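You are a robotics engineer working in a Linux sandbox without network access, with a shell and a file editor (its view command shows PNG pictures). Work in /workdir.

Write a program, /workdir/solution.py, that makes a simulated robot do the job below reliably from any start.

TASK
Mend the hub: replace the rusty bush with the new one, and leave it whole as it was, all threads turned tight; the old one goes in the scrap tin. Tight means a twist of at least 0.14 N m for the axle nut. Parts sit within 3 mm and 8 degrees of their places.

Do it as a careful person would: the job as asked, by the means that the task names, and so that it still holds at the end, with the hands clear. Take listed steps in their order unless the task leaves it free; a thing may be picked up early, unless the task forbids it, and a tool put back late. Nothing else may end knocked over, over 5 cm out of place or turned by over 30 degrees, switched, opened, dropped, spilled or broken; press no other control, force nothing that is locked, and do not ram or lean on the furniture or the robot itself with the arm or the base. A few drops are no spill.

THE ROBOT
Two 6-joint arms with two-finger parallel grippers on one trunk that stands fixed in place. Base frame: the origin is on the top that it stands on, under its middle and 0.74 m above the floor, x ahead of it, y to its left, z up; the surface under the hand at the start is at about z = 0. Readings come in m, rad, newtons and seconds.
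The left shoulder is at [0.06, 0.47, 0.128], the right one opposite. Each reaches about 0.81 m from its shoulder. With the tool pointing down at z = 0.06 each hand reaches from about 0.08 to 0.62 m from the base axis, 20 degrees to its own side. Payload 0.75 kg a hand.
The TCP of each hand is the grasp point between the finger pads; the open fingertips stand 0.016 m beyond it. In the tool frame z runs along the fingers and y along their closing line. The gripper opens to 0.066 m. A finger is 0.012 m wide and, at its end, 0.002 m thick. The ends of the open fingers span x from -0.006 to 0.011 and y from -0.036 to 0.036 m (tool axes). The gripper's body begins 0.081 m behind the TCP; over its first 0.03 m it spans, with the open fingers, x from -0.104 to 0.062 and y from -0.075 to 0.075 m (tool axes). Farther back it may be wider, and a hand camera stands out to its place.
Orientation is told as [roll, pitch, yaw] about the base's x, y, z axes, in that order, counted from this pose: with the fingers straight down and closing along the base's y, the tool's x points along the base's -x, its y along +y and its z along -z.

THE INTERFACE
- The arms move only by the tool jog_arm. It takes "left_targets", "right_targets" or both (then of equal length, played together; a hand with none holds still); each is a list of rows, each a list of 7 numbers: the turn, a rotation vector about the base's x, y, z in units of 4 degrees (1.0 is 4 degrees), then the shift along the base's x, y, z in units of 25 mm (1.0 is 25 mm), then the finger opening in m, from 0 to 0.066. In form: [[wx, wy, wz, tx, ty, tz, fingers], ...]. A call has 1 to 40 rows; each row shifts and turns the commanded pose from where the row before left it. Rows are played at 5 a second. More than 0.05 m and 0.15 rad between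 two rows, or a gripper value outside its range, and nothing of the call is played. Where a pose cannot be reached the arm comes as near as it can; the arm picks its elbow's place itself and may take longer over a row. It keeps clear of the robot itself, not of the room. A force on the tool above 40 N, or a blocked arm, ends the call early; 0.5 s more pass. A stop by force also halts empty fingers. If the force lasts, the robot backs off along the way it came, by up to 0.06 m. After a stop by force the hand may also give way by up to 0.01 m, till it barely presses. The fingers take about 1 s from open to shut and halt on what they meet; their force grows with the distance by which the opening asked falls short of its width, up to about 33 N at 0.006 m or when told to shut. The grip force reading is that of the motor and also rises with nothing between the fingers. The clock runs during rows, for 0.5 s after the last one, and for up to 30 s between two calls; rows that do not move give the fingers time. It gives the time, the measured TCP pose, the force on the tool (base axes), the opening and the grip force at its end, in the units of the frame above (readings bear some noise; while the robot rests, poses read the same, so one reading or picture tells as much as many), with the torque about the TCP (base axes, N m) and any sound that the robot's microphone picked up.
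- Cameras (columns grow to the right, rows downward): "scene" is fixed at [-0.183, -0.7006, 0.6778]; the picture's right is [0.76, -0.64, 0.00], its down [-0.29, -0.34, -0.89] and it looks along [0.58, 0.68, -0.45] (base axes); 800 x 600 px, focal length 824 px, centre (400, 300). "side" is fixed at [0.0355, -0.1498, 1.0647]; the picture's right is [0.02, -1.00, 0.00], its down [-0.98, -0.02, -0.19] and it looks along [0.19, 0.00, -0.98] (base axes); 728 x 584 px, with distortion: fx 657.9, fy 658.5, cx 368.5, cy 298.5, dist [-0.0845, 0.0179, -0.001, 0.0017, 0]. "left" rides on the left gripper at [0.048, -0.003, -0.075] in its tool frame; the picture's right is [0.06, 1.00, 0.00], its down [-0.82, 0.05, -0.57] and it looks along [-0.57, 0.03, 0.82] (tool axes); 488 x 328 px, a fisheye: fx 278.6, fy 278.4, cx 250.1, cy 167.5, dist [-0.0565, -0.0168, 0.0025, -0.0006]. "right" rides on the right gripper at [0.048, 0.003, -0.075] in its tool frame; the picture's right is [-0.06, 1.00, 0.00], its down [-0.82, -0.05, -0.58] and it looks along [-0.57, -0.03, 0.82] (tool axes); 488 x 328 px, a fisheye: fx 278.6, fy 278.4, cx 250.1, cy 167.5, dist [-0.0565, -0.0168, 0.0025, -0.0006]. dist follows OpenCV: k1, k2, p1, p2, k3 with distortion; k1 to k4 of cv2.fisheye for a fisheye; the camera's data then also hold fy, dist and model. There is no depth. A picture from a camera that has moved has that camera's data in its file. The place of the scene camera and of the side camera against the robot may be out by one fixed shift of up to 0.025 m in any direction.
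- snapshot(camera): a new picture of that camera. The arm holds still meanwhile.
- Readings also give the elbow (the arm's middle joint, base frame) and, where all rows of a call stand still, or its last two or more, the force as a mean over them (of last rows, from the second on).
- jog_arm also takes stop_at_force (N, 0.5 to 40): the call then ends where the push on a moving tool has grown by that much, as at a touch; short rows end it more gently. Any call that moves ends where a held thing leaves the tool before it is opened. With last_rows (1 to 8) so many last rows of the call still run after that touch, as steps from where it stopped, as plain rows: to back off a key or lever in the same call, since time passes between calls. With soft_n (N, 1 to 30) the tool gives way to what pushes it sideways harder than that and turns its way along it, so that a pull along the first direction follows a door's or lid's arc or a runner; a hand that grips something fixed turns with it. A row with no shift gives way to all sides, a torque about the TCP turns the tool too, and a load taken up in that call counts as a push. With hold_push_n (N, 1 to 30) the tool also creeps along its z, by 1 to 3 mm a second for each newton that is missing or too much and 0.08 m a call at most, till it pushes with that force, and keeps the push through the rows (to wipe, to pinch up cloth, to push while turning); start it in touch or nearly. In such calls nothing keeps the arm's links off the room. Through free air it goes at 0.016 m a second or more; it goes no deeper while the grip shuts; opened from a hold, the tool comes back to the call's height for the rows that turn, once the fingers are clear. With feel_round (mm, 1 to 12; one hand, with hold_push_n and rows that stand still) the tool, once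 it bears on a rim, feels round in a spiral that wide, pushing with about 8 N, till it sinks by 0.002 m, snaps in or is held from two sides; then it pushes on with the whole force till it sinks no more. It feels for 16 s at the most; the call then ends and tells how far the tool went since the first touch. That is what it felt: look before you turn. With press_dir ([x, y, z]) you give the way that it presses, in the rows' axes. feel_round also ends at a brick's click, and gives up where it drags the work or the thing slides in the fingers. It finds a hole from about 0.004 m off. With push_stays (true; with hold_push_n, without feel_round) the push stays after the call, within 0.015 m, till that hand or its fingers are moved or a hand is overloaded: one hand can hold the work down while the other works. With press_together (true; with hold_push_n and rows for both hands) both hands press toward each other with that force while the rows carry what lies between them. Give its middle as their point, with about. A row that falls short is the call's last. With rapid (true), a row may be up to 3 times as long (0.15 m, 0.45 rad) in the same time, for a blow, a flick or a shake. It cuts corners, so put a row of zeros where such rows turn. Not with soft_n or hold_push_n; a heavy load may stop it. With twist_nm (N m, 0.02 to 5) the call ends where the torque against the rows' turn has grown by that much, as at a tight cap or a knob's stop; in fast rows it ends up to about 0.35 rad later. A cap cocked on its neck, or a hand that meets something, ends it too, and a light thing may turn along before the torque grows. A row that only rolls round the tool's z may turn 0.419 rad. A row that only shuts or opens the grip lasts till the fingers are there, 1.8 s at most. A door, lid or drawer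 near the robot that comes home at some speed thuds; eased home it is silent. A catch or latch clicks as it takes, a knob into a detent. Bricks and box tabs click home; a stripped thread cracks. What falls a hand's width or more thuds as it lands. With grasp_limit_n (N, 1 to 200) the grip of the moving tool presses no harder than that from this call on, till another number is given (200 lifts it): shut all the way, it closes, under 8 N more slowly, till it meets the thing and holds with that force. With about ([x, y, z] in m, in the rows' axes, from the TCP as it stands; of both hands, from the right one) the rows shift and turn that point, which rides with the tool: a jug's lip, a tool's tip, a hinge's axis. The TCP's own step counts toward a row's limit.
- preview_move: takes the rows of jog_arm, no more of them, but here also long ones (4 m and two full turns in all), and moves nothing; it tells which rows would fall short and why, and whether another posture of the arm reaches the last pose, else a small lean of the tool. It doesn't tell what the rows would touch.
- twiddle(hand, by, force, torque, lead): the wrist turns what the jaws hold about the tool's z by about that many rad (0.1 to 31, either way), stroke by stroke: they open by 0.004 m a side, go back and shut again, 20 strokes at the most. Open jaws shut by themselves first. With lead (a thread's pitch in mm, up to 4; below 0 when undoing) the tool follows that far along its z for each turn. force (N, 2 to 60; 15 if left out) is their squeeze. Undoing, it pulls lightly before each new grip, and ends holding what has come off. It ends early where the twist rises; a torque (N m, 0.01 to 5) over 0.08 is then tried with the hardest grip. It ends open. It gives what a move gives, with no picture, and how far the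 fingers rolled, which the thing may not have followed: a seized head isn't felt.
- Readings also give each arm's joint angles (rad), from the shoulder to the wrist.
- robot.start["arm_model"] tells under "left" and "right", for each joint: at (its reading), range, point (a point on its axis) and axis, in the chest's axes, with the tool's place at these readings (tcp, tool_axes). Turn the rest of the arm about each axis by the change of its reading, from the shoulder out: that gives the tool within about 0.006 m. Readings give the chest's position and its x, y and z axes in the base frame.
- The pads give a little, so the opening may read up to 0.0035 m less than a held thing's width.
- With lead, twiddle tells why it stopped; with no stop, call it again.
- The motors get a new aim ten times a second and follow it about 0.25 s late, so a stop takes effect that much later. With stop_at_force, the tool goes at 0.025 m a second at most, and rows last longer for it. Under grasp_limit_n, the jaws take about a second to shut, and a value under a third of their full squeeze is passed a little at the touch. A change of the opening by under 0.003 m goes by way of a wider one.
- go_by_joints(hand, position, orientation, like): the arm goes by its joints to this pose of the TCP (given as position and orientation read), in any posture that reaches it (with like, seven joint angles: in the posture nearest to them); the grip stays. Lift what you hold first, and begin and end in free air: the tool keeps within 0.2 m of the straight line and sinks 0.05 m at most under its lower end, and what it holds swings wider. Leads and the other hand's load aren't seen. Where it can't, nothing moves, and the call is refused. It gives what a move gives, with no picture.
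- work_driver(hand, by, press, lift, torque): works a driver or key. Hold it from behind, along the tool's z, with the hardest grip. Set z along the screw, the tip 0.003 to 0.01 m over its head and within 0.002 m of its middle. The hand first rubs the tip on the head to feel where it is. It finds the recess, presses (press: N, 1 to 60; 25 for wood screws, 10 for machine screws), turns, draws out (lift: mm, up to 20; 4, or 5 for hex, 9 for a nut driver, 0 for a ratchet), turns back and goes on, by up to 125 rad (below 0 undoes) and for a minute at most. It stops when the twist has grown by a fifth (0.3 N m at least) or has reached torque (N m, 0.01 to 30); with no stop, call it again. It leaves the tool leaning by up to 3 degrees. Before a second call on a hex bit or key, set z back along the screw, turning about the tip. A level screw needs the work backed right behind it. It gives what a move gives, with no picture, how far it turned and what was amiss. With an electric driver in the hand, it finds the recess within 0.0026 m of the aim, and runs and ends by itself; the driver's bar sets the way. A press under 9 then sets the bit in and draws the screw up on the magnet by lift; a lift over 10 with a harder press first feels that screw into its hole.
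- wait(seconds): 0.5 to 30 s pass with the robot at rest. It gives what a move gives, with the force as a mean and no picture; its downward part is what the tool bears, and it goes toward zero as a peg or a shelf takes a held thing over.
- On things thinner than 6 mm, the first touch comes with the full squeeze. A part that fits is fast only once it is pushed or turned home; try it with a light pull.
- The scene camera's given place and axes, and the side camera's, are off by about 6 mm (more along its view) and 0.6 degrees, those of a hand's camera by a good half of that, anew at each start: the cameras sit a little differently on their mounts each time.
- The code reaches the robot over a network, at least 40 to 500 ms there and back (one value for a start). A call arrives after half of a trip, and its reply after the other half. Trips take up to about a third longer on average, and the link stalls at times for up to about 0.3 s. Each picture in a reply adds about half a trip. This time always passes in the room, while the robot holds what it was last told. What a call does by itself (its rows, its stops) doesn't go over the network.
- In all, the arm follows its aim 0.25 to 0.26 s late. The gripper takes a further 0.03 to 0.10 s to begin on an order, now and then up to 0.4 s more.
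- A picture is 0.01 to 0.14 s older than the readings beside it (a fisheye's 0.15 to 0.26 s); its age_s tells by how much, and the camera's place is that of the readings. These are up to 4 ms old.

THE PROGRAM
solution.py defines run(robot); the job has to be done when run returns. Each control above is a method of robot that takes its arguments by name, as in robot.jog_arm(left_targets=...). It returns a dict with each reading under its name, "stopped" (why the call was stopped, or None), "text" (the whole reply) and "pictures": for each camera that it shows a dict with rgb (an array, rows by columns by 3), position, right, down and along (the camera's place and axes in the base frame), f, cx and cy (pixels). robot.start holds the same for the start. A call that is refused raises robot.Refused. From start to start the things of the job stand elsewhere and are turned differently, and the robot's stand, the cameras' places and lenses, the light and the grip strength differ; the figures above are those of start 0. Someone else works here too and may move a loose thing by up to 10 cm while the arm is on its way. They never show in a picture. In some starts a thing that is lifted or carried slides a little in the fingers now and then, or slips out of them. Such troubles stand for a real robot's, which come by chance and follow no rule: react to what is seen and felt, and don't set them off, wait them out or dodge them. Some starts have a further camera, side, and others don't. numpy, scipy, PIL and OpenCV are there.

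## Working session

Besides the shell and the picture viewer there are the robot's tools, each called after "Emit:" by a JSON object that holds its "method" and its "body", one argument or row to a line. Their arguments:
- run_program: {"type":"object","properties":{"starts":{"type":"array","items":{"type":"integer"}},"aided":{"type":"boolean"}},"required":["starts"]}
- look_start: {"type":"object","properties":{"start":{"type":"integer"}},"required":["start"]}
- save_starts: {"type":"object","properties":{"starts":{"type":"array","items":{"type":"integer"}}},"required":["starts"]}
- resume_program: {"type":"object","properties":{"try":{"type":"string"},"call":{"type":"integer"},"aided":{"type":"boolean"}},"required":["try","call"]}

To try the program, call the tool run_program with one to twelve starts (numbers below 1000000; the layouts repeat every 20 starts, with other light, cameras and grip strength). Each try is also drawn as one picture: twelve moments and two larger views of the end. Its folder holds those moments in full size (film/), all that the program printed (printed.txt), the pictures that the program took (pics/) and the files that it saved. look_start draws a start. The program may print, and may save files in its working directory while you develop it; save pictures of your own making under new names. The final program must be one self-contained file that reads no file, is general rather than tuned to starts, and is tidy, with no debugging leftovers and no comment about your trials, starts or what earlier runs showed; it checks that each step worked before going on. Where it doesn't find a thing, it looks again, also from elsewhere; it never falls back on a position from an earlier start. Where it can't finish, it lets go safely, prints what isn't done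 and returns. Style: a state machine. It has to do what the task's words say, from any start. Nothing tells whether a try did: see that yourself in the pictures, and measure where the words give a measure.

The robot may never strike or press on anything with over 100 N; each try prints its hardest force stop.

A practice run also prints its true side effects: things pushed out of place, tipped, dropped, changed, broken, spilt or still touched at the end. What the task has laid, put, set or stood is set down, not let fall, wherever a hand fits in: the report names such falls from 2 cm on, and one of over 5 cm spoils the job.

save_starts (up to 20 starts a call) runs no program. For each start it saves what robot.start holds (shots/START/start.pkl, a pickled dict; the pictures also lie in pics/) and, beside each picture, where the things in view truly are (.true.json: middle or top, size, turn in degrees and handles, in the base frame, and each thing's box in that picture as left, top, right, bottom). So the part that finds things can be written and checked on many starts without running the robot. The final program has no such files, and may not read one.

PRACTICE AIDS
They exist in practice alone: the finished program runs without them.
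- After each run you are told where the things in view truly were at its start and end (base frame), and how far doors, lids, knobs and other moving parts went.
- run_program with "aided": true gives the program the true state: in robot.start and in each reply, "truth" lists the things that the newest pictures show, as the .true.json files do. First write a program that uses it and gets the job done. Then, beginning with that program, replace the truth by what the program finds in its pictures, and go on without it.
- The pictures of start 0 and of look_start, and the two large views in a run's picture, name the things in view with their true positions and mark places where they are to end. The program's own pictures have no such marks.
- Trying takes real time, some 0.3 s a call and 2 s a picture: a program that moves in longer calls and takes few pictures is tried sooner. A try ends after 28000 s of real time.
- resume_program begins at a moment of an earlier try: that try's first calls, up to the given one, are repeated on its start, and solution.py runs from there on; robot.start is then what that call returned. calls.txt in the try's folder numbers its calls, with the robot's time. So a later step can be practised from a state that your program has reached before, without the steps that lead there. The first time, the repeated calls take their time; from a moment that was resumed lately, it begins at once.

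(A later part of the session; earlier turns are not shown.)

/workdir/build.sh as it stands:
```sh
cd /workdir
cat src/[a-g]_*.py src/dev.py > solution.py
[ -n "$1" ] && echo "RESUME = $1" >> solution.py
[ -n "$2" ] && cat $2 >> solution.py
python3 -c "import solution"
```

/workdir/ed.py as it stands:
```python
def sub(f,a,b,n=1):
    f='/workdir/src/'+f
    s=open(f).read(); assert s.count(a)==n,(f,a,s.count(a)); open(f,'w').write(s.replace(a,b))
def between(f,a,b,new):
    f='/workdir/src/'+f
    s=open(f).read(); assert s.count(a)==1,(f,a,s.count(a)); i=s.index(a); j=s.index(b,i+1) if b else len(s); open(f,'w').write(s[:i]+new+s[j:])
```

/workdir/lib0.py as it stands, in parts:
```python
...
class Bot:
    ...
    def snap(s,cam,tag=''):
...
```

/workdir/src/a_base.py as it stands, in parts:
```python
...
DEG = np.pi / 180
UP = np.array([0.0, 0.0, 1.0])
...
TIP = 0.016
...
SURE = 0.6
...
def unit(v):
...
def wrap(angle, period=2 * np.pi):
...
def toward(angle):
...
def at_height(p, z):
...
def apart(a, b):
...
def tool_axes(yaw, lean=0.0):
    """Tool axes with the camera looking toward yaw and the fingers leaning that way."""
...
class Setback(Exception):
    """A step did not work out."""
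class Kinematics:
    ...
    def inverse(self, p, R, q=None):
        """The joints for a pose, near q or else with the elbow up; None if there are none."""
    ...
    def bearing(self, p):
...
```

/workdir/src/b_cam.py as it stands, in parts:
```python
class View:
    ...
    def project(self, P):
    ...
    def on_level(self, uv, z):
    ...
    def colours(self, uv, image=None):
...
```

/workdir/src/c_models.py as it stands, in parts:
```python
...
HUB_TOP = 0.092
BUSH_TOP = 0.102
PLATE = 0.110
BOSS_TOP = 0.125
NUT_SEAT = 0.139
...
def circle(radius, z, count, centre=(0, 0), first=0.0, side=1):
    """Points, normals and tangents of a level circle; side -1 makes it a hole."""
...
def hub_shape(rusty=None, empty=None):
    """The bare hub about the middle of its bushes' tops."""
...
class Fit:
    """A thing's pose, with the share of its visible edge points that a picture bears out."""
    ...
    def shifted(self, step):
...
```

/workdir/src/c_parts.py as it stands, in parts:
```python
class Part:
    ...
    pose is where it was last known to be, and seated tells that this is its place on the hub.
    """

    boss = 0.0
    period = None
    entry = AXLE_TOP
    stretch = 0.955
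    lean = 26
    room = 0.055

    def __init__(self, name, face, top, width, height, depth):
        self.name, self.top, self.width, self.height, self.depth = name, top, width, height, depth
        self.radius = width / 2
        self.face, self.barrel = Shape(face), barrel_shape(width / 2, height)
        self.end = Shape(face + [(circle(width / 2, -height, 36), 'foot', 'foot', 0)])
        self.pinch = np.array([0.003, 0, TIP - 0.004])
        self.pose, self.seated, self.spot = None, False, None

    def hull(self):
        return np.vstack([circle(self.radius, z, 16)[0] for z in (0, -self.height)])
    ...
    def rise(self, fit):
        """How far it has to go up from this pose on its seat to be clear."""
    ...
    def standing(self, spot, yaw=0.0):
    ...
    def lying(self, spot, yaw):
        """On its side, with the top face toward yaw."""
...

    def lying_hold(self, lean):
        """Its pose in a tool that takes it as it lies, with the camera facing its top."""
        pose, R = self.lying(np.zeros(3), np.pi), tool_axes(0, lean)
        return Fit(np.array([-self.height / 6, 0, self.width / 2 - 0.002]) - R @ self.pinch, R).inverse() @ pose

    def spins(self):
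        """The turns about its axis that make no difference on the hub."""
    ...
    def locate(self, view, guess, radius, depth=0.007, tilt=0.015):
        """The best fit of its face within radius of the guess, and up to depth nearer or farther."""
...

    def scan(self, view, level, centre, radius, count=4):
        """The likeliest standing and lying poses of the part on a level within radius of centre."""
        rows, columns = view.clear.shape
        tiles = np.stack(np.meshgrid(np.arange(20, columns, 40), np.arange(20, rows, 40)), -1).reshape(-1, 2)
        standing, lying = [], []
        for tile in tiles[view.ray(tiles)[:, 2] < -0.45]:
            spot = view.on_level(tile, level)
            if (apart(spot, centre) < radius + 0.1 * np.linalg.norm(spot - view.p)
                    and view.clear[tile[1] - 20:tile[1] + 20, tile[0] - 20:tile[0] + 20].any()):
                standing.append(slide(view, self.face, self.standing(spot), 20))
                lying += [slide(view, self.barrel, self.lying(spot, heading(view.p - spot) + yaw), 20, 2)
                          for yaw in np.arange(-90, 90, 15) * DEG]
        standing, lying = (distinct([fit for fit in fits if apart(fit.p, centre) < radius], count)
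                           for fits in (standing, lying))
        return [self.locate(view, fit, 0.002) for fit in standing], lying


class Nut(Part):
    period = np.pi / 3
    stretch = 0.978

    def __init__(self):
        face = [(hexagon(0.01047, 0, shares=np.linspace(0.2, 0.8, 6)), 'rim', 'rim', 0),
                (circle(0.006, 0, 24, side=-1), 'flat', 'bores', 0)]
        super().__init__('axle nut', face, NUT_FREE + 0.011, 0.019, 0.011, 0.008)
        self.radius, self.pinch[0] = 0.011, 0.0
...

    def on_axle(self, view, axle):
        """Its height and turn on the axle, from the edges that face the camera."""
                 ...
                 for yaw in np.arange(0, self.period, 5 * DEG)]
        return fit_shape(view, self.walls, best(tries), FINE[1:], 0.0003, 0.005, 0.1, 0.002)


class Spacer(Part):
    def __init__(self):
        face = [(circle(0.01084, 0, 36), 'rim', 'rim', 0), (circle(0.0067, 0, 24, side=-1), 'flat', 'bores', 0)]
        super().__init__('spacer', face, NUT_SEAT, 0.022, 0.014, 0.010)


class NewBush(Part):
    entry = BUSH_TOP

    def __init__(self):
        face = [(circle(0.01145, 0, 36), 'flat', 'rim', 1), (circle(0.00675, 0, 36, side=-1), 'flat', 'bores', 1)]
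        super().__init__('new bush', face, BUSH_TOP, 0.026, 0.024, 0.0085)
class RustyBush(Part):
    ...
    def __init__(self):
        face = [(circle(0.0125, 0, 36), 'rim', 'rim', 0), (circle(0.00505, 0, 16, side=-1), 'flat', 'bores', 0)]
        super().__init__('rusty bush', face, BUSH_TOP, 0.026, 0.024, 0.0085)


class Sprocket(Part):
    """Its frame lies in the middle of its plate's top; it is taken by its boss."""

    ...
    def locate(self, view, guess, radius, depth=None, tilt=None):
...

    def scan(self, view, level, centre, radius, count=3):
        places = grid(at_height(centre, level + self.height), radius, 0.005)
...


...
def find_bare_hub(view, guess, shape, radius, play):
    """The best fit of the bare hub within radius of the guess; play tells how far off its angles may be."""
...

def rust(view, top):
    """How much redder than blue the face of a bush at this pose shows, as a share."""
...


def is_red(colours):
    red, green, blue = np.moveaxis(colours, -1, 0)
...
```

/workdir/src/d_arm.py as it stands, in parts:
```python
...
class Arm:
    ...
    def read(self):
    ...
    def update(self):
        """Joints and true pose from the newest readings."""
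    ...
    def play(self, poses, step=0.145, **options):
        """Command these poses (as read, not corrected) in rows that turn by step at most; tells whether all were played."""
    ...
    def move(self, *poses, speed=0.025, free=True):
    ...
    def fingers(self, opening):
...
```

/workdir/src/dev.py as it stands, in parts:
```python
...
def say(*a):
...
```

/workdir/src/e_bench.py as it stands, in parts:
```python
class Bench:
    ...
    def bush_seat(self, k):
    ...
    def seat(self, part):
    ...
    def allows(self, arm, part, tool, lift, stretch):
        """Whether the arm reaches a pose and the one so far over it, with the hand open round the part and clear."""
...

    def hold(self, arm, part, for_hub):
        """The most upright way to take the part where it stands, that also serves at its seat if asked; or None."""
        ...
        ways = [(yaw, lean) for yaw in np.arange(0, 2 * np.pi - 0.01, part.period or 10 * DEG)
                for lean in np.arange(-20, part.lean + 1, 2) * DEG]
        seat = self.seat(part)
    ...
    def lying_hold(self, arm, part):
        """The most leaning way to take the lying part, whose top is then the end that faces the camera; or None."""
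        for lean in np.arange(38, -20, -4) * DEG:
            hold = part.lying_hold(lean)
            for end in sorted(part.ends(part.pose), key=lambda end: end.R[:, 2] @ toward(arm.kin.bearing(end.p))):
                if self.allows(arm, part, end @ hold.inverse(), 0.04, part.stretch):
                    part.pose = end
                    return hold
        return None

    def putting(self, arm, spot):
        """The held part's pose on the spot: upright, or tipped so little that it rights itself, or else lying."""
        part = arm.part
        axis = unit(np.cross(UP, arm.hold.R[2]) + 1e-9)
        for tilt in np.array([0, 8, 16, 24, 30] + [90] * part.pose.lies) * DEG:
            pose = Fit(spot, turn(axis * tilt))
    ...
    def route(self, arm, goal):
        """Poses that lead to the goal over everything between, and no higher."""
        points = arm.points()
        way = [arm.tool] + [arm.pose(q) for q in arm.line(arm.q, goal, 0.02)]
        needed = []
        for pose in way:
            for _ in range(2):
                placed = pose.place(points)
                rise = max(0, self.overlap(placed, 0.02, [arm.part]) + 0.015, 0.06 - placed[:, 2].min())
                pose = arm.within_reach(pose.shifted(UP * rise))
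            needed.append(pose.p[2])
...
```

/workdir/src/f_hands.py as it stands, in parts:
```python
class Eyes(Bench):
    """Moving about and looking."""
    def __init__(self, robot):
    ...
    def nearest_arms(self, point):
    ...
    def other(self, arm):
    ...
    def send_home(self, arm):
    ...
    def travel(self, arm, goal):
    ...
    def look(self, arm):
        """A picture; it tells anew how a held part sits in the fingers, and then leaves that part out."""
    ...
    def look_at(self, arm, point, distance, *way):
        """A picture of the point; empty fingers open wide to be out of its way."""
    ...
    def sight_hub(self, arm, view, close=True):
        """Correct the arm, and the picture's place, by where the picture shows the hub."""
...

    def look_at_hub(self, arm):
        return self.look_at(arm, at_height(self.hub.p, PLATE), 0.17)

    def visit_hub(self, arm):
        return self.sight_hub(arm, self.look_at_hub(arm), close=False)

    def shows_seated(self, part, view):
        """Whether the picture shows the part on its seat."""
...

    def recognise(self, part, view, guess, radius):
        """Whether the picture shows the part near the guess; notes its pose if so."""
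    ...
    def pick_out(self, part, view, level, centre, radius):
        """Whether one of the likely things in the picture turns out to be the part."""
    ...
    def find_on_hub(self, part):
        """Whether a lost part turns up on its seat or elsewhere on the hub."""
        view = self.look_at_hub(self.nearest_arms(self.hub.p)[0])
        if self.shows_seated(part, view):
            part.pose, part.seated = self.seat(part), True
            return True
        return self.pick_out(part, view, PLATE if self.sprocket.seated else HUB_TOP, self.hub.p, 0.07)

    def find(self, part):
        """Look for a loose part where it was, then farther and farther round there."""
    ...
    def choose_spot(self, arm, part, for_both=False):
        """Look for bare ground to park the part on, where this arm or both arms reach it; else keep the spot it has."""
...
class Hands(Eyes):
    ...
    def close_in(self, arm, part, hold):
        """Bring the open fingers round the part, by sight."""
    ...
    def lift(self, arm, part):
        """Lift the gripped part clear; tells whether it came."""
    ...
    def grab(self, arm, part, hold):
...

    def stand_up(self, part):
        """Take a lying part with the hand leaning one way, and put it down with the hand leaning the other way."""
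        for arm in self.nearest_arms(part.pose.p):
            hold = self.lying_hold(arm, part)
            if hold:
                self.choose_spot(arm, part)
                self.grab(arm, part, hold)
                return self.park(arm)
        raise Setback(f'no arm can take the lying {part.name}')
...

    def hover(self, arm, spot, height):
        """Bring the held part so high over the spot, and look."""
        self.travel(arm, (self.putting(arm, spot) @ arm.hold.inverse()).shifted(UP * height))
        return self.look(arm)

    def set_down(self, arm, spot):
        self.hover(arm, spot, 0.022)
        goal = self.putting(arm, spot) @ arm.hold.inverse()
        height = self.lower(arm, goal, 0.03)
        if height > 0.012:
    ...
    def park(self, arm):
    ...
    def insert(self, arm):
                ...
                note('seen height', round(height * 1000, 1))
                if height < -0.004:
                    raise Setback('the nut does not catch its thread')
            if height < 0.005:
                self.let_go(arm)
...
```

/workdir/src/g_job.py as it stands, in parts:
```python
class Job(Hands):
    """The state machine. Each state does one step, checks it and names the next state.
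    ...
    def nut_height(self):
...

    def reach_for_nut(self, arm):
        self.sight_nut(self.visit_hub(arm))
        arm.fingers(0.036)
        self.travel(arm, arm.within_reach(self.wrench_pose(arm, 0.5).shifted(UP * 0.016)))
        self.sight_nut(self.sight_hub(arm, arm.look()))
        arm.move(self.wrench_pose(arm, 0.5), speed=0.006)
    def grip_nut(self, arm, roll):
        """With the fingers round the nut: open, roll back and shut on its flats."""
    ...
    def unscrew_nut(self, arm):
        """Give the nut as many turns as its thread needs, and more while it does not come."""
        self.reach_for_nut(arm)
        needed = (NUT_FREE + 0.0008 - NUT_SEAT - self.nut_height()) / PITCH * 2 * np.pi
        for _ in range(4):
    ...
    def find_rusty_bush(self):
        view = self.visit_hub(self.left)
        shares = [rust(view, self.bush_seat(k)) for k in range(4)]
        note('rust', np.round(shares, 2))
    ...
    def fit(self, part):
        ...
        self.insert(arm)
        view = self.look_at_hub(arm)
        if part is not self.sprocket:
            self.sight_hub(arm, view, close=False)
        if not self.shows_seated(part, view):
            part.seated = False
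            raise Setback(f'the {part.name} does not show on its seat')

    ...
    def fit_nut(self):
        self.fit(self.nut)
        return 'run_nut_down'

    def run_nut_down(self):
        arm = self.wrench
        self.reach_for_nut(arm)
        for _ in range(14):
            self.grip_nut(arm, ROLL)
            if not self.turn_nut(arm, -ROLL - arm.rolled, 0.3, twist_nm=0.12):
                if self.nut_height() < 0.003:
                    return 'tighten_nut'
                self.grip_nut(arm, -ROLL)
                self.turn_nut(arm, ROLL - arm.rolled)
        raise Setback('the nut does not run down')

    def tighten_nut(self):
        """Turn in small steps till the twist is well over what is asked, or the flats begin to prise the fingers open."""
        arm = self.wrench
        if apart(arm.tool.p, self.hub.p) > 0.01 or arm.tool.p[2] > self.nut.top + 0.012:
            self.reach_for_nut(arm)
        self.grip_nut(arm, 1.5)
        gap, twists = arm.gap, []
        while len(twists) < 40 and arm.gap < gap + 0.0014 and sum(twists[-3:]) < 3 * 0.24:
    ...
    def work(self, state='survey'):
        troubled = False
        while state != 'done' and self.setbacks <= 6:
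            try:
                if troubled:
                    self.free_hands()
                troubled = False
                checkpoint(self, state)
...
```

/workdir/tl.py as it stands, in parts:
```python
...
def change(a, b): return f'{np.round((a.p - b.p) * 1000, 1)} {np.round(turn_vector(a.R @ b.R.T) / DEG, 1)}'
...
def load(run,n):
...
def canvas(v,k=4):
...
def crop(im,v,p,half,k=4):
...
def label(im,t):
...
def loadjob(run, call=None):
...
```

```bash
cd /workdir && cat > e.py <<'E'
from ed import *
sub('c_parts.py','''    def scan(self, view, level, centre, radius, count=4):''','''    def sits(self, view, seat):
        """Whether the picture shows it on its seat."""
        fit = self.locate(view, seat, 0.004)
        note('seated', self.name, round(fit.share, 2), change(fit, seat))
        return fit.share > 0.8 and apart(view.on_level(view.project(fit.p), seat.p[2]), seat.p) < 0.0035

    def scan(self, view, level, centre, radius, count=4):''')
sub('c_parts.py','''FINE[1:], 0.0003, 0.005, 0.1, 0.002)
''','''FINE[1:], 0.0003, 0.005, 0.1, 0.002)

    def sits(self, view, seat):
        """Its brass shows against the grey of the boss."""
        fit = self.on_axle(view, seat.p)
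        brass = tint(ring_colour(view, fit.p - UP * 0.005, 0.01), ring_colour(view, at_height(seat.p, BOSS_TOP), 0.0155))
        note('seated nut', round(fit.share, 2), round(brass, 2), change(fit, seat))
        return fit.share > 0.45 and brass > 0.33
''')
sub('c_parts.py','''        super().__init__('spacer', face, NUT_SEAT, 0.022, 0.014, 0.010)
''','''        super().__init__('spacer', face, NUT_SEAT, 0.022, 0.014, 0.010)

    def sits(self, view, seat):
        """Its wall shows dark against the boss."""
        wall, boss = ring_colour(view, seat.p - UP * 0.009, 0.011), ring_colour(view, at_height(seat.p, BOSS_TOP), 0.0155)
        note('seated spacer', round(wall.sum() / boss.sum(), 2))
        return wall.sum() < 0.72 * boss.sum()
''')
sub('c_parts.py','''        super().__init__('rusty bush', face, BUSH_TOP, 0.026, 0.024, 0.0085)
''','''        super().__init__('rusty bush', face, BUSH_TOP, 0.026, 0.024, 0.0085)

    def sits(self, view, seat):
        return rust(view, seat.p) > 0.12
''')
sub('c_parts.py','''    def scan(self, view, level, centre, radius, count=3):''','''    def sits(self, view, seat):
        fit = self.locate(view, seat, 0.008)
        note('seated sprocket', round(fit.share, 2), change(fit, seat))
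        return (fit.share > SURE and apart(fit.p, seat.p) < 0.012 and abs(fit.p[2] - seat.p[2]) < 0.008
                and abs(wrap(fit.yaw - seat.yaw)) < 6 * DEG)

    def scan(self, view, level, centre, radius, count=3):''')
between('c_parts.py','def rust(','def is_red(','''def ring_colour(view, centre, radius):
    """The colour on that side of a level ring which faces the camera."""
    P, N, _ = circle(radius, 0, 36)
    near = N @ unit(at_height(view.p - centre, 0)) > 0.3
    return np.median(view.colours(view.project(centre + P[near])), 0) + 10


def tint(colour, grey):
    """How much blue a colour lacks against red, as a share; grey tells the colour cast."""
    return float(1 - colour[2] / colour[0] * grey[0] / grey[2])


def rust(view, top):
    """How brown the face of a bush shows against the hub round it."""
    return tint(ring_colour(view, top, 0.0095), ring_colour(view, at_height(top, HUB_TOP), 0.016))


''')
between('f_hands.py','    def shows_seated(','    def recognise(','''    def check_seat(self, arm, part):
        """Look whether the part sits on the hub, and tell the picture."""
        view = self.look_at_hub(arm)
        if part is not self.sprocket:
            self.sight_hub(arm, view, close=False)
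        part.seated = part.sits(view, self.seat(part))
        if part.seated:
            part.pose = self.seat(part)
        return view

''')
between('f_hands.py','    def look_at_hub(','    def check_seat(','''    def look_at_hub(self, arm):
        return self.look_at(arm, at_height(self.hub.p, PLATE), 0.17)

    def visit_hub(self, arm):
        return self.sight_hub(arm, self.look_at_hub(arm), close=False)

''')
sub('f_hands.py','''        view = self.look_at_hub(self.nearest_arms(self.hub.p)[0])
        if self.shows_seated(part, view):
            part.pose, part.seated = self.seat(part), True
            return True
        return self.pick_out(part, view, PLATE if self.sprocket.seated else HUB_TOP, self.hub.p, 0.07)
''','''        view = self.check_seat(self.nearest_arms(self.hub.p)[0], part)
        return part.seated or self.pick_out(part, view, PLATE if self.sprocket.seated else HUB_TOP, self.hub.p, 0.07)
''')
sub('g_job.py','''        view = self.look_at_hub(arm)
        if part is not self.sprocket:
            self.sight_hub(arm, view, close=False)
        if not self.shows_seated(part, view):
            part.seated = False
''','''        self.check_seat(arm, part)
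        if not part.seated:
''')
sub('g_job.py','rust(view, self.bush_seat(k))','rust(view, self.bush_seat(k).p)')
E
python3 e.py; cat > t.py <<'E'
from tl import *
import re
def note(*a): pass
for d in sorted(glob.glob('runs/03[2-5]*')):
    run=os.path.basename(d); L=open(d+'/trace.txt').read().split('\n'); snaps={}; st=''
    for l in L:
        m=re.match(r'\d+ snap(\d+)',l)
        if m: n=int(m.group(1))
        if '=====' in l: st=l.split()[2]
        for k in ('seated new bush','rust '):
            if l.strip().startswith('# '+k): snaps[k]=n
        if st=='fit_sprocket' and l.strip().startswith('# hub') and 'x' not in snaps: snaps['x']=n
        if st=='fit_new_bush' and l.strip().startswith('# hub') and 'e' not in snaps: snaps['e']=n
    if 'e' not in snaps or 'rust ' not in snaps: continue
    job=loadjob(run); out=[]
    for k in ('rust ','e','seated new bush'):
        v=load(run,snaps[k]); true=Fit(at_height(job.hub.p,BUSH_TOP),job.hub.R)
        seen=find_bare_hub(v,true,hub_shape(job.socket if k=='rust ' else None,job.socket if k=='e' else None),0.025,0.04); c=true@seen.inverse()@Fit(v.p,v.R); v.p,v.R=c.p,c.R
        out.append(' '.join('%5.2f'%rust(v,job.bush_seat((job.socket+j)%4).p) for j in range(4 if k=='rust ' else 1)))
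    print(run,'  ||  '.join(out))
E
python3 t.py
```

```text
032_start7  0.24  0.00  0.02  0.03  ||   0.01  ||  -0.01
032_start8  0.14 -0.10 -0.06 -0.10  ||   0.07  ||   0.02
033_start0  0.25 -0.00  0.01 -0.03  ||   0.01  ||  -0.01
033_start1  0.24 -0.00  0.03  0.03  ||   0.02  ||  -0.01
033_start14  0.19 -0.02 -0.00 -0.01  ||   0.05  ||  -0.01
033_start2  0.23 -0.00 -0.01 -0.00  ||  -0.02  ||  -0.00
033_start3  0.26  0.01  0.01  0.01  ||   0.06  ||  -0.00
035_start11  0.26  0.02  0.05  0.02  ||   0.01  ||   0.01
035_start12  0.23 -0.00  0.00 -0.02  ||   0.05  ||   0.00
035_start15  0.25 -0.02 -0.05 -0.04  ||   0.04  ||  -0.01
035_start16  0.22 -0.02 -0.04 -0.05  ||   0.06  ||  -0.05
035_start17  0.25  0.00  0.00  0.01  ||   0.01  ||  -0.00
035_start19  0.24  0.01 -0.03  0.02  ||  -0.08  ||   0.01
035_start34  0.19 -0.03 -0.05 -0.05  ||   0.09  ||  -0.04
035_start4  0.23 -0.03 -0.03 -0.04  ||   0.04  ||  -0.01
035_start5  0.25  0.01  0.01 -0.01  ||   0.05  ||   0.01
035_start9  0.24 -0.01 -0.07 -0.08  ||  -0.01  ||  -0.01
```

```bash
cd /workdir && cat > t.py <<'E'
from tl import *
ims=[]
for n in (67,68,69,80,82,98,100,101):
    v=load('033_start14',n); m=v.meta
    p=(Fit(*m['tool'])@Fit(*m['hold'])).p if m['part'] else m['poses']['axle nut'][0]
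    if n==80: p=np.array([0.3877,-0.19,0.012])
    if n==80: p=load('033_start14',82).meta['poses']['axle nut'][0]
    if n==98: p=load('033_start14',99).meta['poses']['axle nut'][0]
    ims.append(label(crop(canvas(v),v,p-UP*0.003,45),n))
cv2.imwrite('v/a.png',np.vstack([np.hstack(ims[:4]),np.hstack(ims[4:])]))
E
python3 t.py
```

```text
(no output)
```

View /workdir/v/a.png

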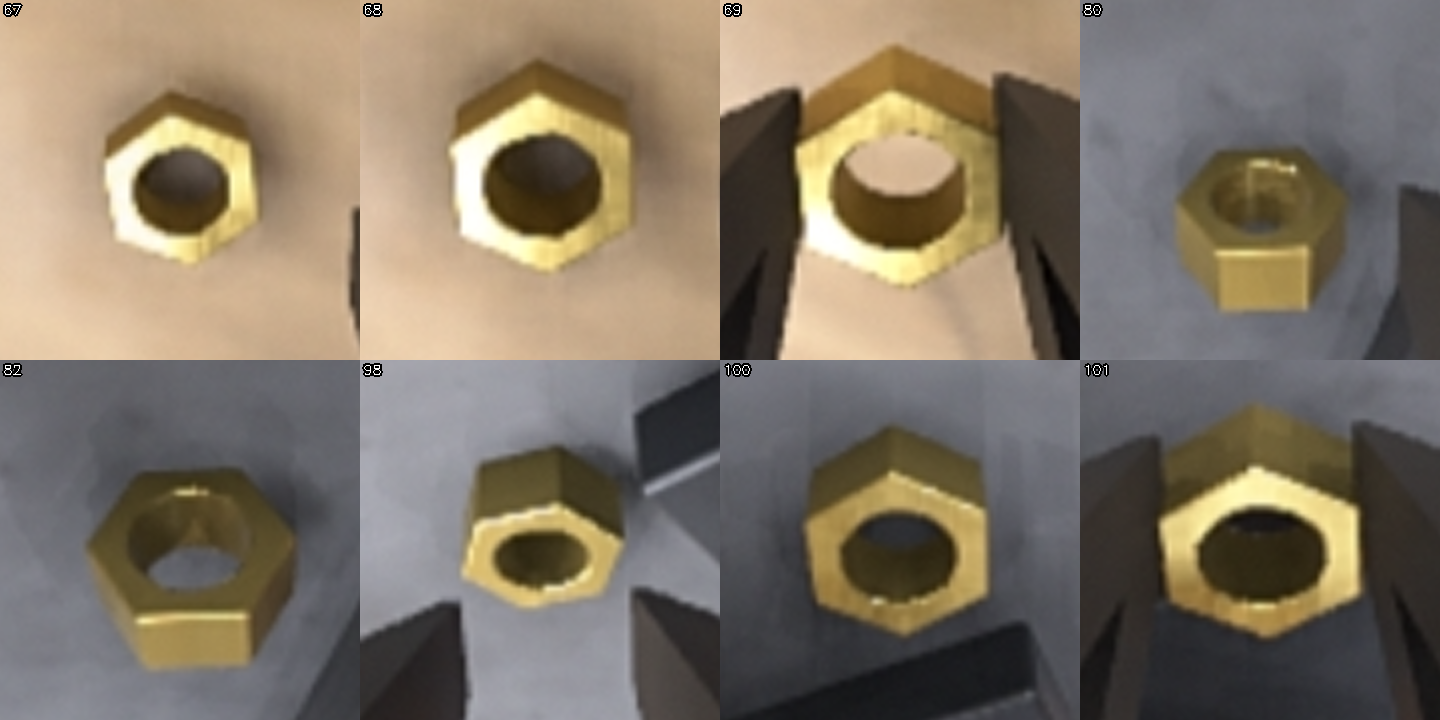

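```bash
cd /workdir && cat > e.py <<'E'
from ed import *
# parts
sub('c_parts.py','''    room = 0.055

''','''    room = 0.055
    lying_leans = range(38, -20, -4)

''')
sub('c_parts.py','''    stretch = 0.978

''','''    stretch = 0.978
    lying_leans = (4, 8, 0, 12, 16, 20, -4, -8)

''')
sub('c_parts.py','''    def on_axle(self, view, axle):''','''    def lying_hold(self, lean):
        """Its corners give no grip, so the fingertips go behind it, to tip it over."""
        R = tool_axes(0, lean)
        return Fit(np.array([0.023 + 0.012 * np.tan(lean), 0, 0.007]) - R[:, 2] * TIP, R).inverse() @ self.lying(np.zeros(3), np.pi)

    def on_axle(self, view, axle):''')
# bench
sub('e_bench.py','''    def hold(self, arm, part, for_hub):''','''    def hold(self, arm, part, for_hub, leans=None):''')
sub('e_bench.py','''                for lean in np.arange(-20, part.lean + 1, 2) * DEG]''','''                for lean in np.array(leans or range(-20, part.lean + 1, 2)) * DEG]''')
sub('e_bench.py','''        """The most leaning way to take the lying part, whose top is then the end that faces the camera; or None."""
        for lean in np.arange(38, -20, -4) * DEG:
            hold = part.lying_hold(lean)
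            for end in sorted(part.ends(part.pose), key=lambda end: end.R[:, 2] @ toward(arm.kin.bearing(end.p))):
                if self.allows(arm, part, end @ hold.inverse(), 0.04, part.stretch):
                    part.pose = end
                    return hold
        return None
''','''        """The best way to get at the lying part, whose top is then the end that faces the camera; or None."""
        ends = sorted(part.ends(part.pose), key=lambda end: end.R[:, 2] @ toward(arm.kin.bearing(end.p)))
        ways = [(rank + 4 * (end is ends[1]), lean * DEG, end) for end in ends for rank, lean in enumerate(part.lying_leans)]
        for _, lean, end in sorted(ways, key=lambda way: way[0]):
            hold = part.lying_hold(lean)
            if self.allows(arm, part, end @ hold.inverse(), 0.04, part.stretch):
                part.pose = end
                return hold
        return None
''')
sub('e_bench.py','''    def putting(self, arm, spot):
        """The held part's pose on the spot: upright, or tipped so little that it rights itself, or else lying."""
''','''    def putting(self, arm, spot, tilts=None):
        """The held part's pose on the spot: tipped as asked; else upright, or so that it rights itself, or lying."""
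''')
sub('e_bench.py','''np.array([0, 8, 16, 24, 30] + [90] * part.pose.lies) * DEG:''','''np.array(tilts or [0, 8, 16, 24, 30] + [90] * part.pose.lies) * DEG:''')
sub('e_bench.py','''        """Poses that lead to the goal over everything between, and no higher."""
''','''        """Poses that lead to the goal over everything between, and no higher. A held part is carried low."""
''')
sub('e_bench.py','''        for pose in way:
            for _ in range(2):
''','''        for pose in way:
            if arm.part:
                pose = Fit(at_height(pose.p, min(arm.tool.p[2], goal.p[2])), pose.R)
            for _ in range(2):
''')
# hands
sub('f_hands.py','''        """Take a lying part with the hand leaning one way, and put it down with the hand leaning the other way."""
        for arm in self.nearest_arms(part.pose.p):
            hold = self.lying_hold(arm, part)
            if hold:
''','''        """Take a lying part with the hand leaning one way, and put it down with the hand leaning the other way."""
        for arm in self.nearest_arms(part.pose.p):
            hold = self.lying_hold(arm, part)
            if hold and part is self.nut:
                return self.tip_over(arm, part, hold)
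            if hold:
''')
sub('f_hands.py','''    def stand_up(self, part):''','''    def tip_over(self, arm, part, hold):
        """Draw the fingertips over a lying part from behind, so that it falls on the end that faces the camera."""
        self.close_in(arm, part, hold)
        arm.fingers(0.004)
        way = part.pose.R[:, 2]
        arm.move(arm.tool.shifted(way * 0.022 + UP * 0.008), speed=0.004, free=False)
        arm.rise(0.025)
        part.pose = part.standing(part.pose.p + way * 0.01 - UP * part.width / 2)
        self.find(part)

    def stand_up(self, part):''')
sub('f_hands.py','''    def hover(self, arm, spot, height):
        """Bring the held part so high over the spot, and look."""
        self.travel(arm, (self.putting(arm, spot) @ arm.hold.inverse()).shifted(UP * height))
        return self.look(arm)

    def set_down(self, arm, spot):
        self.hover(arm, spot, 0.022)
        goal = self.putting(arm, spot) @ arm.hold.inverse()
''','''    def hover(self, arm, spot, height, tilts=None):
        """Bring the held part so high over the spot, and look."""
        self.travel(arm, (self.putting(arm, spot, tilts) @ arm.hold.inverse()).shifted(UP * height))
        return self.look(arm)

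    def set_down(self, arm, spot, tilts=None):
        self.hover(arm, spot, 0.022, tilts)
        goal = self.putting(arm, spot, tilts) @ arm.hold.inverse()
''')
sub('f_hands.py','''                if height < -0.004:
                    raise Setback('the nut does not catch its thread')
''','')
# job
sub('g_job.py','''        self.fit(self.nut)
        return 'run_nut_down'
''','''        self.fit(self.nut)
        self.reach_for_nut(self.wrench)
        return 'run_nut_down' if self.nut_height() > 0.0025 else 'lay_nut_down'

    def lay_nut_down(self):
        """A nut that slides over the thread is the wrong way up. From its side it can be tipped onto its other face."""
        arm, nut = self.wrench, self.nut
        if nut.seated:
            self.choose_spot(arm, nut)
            self.reach_for_nut(arm)
            self.grip_nut(arm, 0.5)
            if not self.lift(arm, nut):
                return 'run_nut_down'
            self.park(arm)
        else:
            self.find(nut)
        hold = self.hold(arm, nut, False, [-34]) or self.hold(arm, nut, False, [-30])
        if hold and not nut.pose.lies:
            self.grab(arm, nut, hold)
            self.set_down(arm, nut.spot, [86, 82, 78, 74, 70])
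        return 'fit_nut'
''')
sub('g_job.py','''        arm = self.wrench
        self.reach_for_nut(arm)
        for _ in range(14):
''','''        arm = self.wrench
        self.reach_for_nut(arm)
        for _ in range(12):
''')
sub('g_job.py','''        raise Setback('the nut does not run down')
''','''        if self.nut_height() < 0.0025:
            arm.fingers(0.036)
            return 'lay_nut_down'
        raise Setback('the nut does not run down')
''')
sub('g_job.py','''    def reach_for_nut(self, arm):
''','''    def reach_for_nut(self, arm):
        """Bring the fingers round the nut, unless they are there."""
        if apart(arm.tool.p, self.hub.p) < 0.01 and arm.tool.p[2] < self.nut.pose.p[2] + 0.012:
            return
''')
sub('g_job.py','''        if apart(arm.tool.p, self.hub.p) > 0.01 or arm.tool.p[2] > self.nut.top + 0.012:
            self.reach_for_nut(arm)
''','''        self.reach_for_nut(arm)
''')
sub('g_job.py','''        troubled = False
        while state != 'done' and self.setbacks <= 6:
            try:
''','''        troubled = False
        for _ in range(45):
            if state == 'done' or self.setbacks > 6:
                break
            try:
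''')
E
python3 e.py; cat > x_drop.py <<'E'
_travel = Eyes.travel
_plan = {}
_work = Job.work
_state = ['']
_ck = checkpoint
def checkpoint(job, state):
    _state[0] = state; _ck(job, state)
def _drop_travel(self, arm, goal):
    if not _plan:
        rng = np.random.default_rng(int(self.rig._start['pictures']['left']['rgb'].astype(int).sum()))
        _plan['rng'] = rng
        picks = [rng.choice(['take_off_nut', 'fit_nut'])] + list(rng.choice(['take_off_spacer', 'take_off_sprocket', 'scrap_rusty_bush', 'fit_new_bush', 'fit_sprocket', 'fit_spacer'], 2, replace=False))
        _plan.update({str(k): rng.uniform(0.1, 0.9) for k in picks})
        say('drops', {k: round(v, 2) for k, v in _plan.items() if k != 'rng'})
    if arm.part and _state[0] in _plan and apart(arm.tool.p, goal.p) > 0.06:
        share = _plan.pop(_state[0])
        self.send_home(self.other(arm))
        way = self.route(arm, goal)
        arm.move(*way[:max(1, int(share * len(way)))])
        part, arm.part = arm.part, None
        note('INJECTED DROP', part.name, arm.tool.p)
        arm.opening = arm.gap + 0.008
        arm.play([arm.aim.shifted(unit(at_height(goal.p - arm.tool.p, 0)) * d) for d in (0.008, 0.016, 0.024)])
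        arm.part = part
        arm.fingers(0)
    _travel(self, arm, goal)
Eyes.travel = _drop_travel
E
./build.sh "('033_start14',480,'lay_nut_down')"
```

```text
(no output)
```

Emit:
{"method": "resume_program", "body": {
  "try": "033_start14",
  "call": 480
}}

```text
start 14: the program ran to its end; ended at 1346 s after 185 calls; force stops 0; side effects: none; picture: runs/036_start14/film.png
truly, at the start (base frame, m): rear wheel hub middle [0.316, -0.073, 0.083], turned -99.0 degrees; bush middle [0.254, 0.079, 0.024], turned -39.0 degrees; gold sprocket middle [0.316, -0.073, 0.105], turned -99.0 degrees; axle spacer middle [0.316, -0.073, 0.132], turned -99.0 degrees; axle nut middle [0.316, -0.073, 0.144], turned -99.0 degrees; tin top [0.37, 0.212, 0.016], turned -91.0 degrees; grey job board middle [0.337, 0.028, 0.01], turned -91.0 degrees; scrap tin middle [0.37, 0.212, 0.027], turned -91.0 degrees; rear hub leaflet middle [0.594, 0.014, 0.133], turned -90.0 degrees
truly, at the end (base frame, m): rear wheel hub middle [0.317, -0.072, 0.083], turned -99.0 degrees; bush middle [0.295, -0.042, 0.09], turned 171.0 degrees; gold sprocket middle [0.318, -0.071, 0.105], turned -99.0 degrees; axle spacer middle [0.317, -0.072, 0.132], turned -99.0 degrees; axle nut middle [0.317, -0.072, 0.144], turned 152.0 degrees; rusty bush middle [0.375, 0.214, 0.028], turned -78.0 degrees; tin top [0.371, 0.213, 0.016], turned -91.0 degrees; brake pad carton middle [0.285, -0.48, 0.011], turned -90.0 degrees; spark plug carton middle [0.215, -0.48, 0.012], turned -90.0 degrees; fork seal carton middle [0.368, -0.48, 0.01], turned -90.0 degrees; orange t-shirt middle [0.458, 0.448, 0.044], its own corners (two of the hem, then the upper outer ends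) [[0.552, 0.456, 0.003], [0.448, 0.429, 0.002], [0.539, 0.576, 0.012], [0.527, 0.388, 0.001]], the middle of its top edge [0.348, 0.479, 0.005], 12% lying open; green flat box left back ear middle [0.264, -0.589, 0.002], turned to 0.0 degrees (shut 90.0, open 0.0); scrap tin middle [0.371, 0.213, 0.027], turned -91.0 degrees; green flat box left lid wing middle [0.368, -0.599, 0.002], turned to 0.0 degrees (shut 90.0, open 0.0); green flat box left side middle [0.159, -0.589, 0.002], turned to 0.0 degrees (shut 90.0, open 0.0); green flat box left front ear middle [0.051, -0.589, 0.002], turned to -0.0 degrees (shut 90.0, open 0.0)
truly, parts that move: green flat box left side turns from 90 (shut) to 0 (open) degrees: 0 at the start, 0 to 0 on the way, 0 at the end; green flat box left lid wing turns from 90 (shut) to 0 (open) degrees: 0 at the start, 0 to 0 on the way, 0 at the end; green flat box left front ear turns from 90 (shut) to 0 (open) degrees: -0 at the start, -0 to -0 on the way, -0 at the end; green flat box left back ear turns from 90 (shut) to 0 (open) degrees: 0 at the start, 0 to 0 on the way, 0 at the end; green flat box lid turns from 90 (shut) to 0 (open) degrees: 0 at the start, 0 to 0 on the way, 0 at the end; green flat box back wall turns from 90 (shut) to 0 (open) degrees: -0 at the start, -0 to -0 on the way, -0 at the end
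```

```bash
cd /workdir && ./build.sh && python3 sm.py 036 && wc -l src/* && cat x_drop.py && cat build.sh
```

```text
== 036_start14
   laynutdow@480 fitnut@540 runnutdow@589 tightennu@649 withdraw@664
   twists: [0.18 0.14 0.22 0.25 0.28
   seen height: -0.3
   lowered: -4.5 | -6.8 | -0.3
   lift: 0.9/0.7 | 0.7/0.5 | 2.2/-2.7 | 2.4/-1.7 | 0.0/-0.4 | -0.7/-1.5
   seated: 0.98 0.55
   rust : 
   low: ['nut 0.58 [-0.1 -0.1 -0.1] 38']
   grip worst xy 1.4 z -0.5..1.0 10
  128 src/a_base.py
  151 src/b_cam.py
  257 src/c_models.py
  310 src/c_parts.py
  250 src/d_arm.py
   85 src/dev.py
  147 src/e_bench.py
  344 src/f_hands.py
  293 src/g_job.py
 1965 total
_travel = Eyes.travel
_plan = {}
_work = Job.work
_state = ['']
_ck = checkpoint
def checkpoint(job, state):
    _state[0] = state; _ck(job, state)
def _drop_travel(self, arm, goal):
    if not _plan:
        rng = np.random.default_rng(int(self.rig._start['pictures']['left']['rgb'].astype(int).sum()))
        _plan['rng'] = rng
        picks = [rng.choice(['take_off_nut', 'fit_nut'])] + list(rng.choice(['take_off_spacer', 'take_off_sprocket', 'scrap_rusty_bush', 'fit_new_bush', 'fit_sprocket', 'fit_spacer'], 2, replace=False))
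        _plan.update({str(k): rng.uniform(0.1, 0.9) for k in picks})
        say('drops', {k: round(v, 2) for k, v in _plan.items() if k != 'rng'})
    if arm.part and _state[0] in _plan and apart(arm.tool.p, goal.p) > 0.06:
        share = _plan.pop(_state[0])
        self.send_home(self.other(arm))
        way = self.route(arm, goal)
        arm.move(*way[:max(1, int(share * len(way)))])
        part, arm.part = arm.part, None
        note('INJECTED DROP', part.name, arm.tool.p)
        arm.opening = arm.gap + 0.008
        arm.play([arm.aim.shifted(unit(at_height(goal.p - arm.tool.p, 0)) * d) for d in (0.008, 0.016, 0.024)])
        arm.part = part
        arm.fingers(0)
    _travel(self, arm, goal)
Eyes.travel = _drop_travel
cd /workdir
cat src/[a-g]_*.py src/dev.py > solution.py
[ -n "$1" ] && echo "RESUME = $1" >> solution.py
[ -n "$2" ] && cat $2 >> solution.py
python3 -c "import solution"
```

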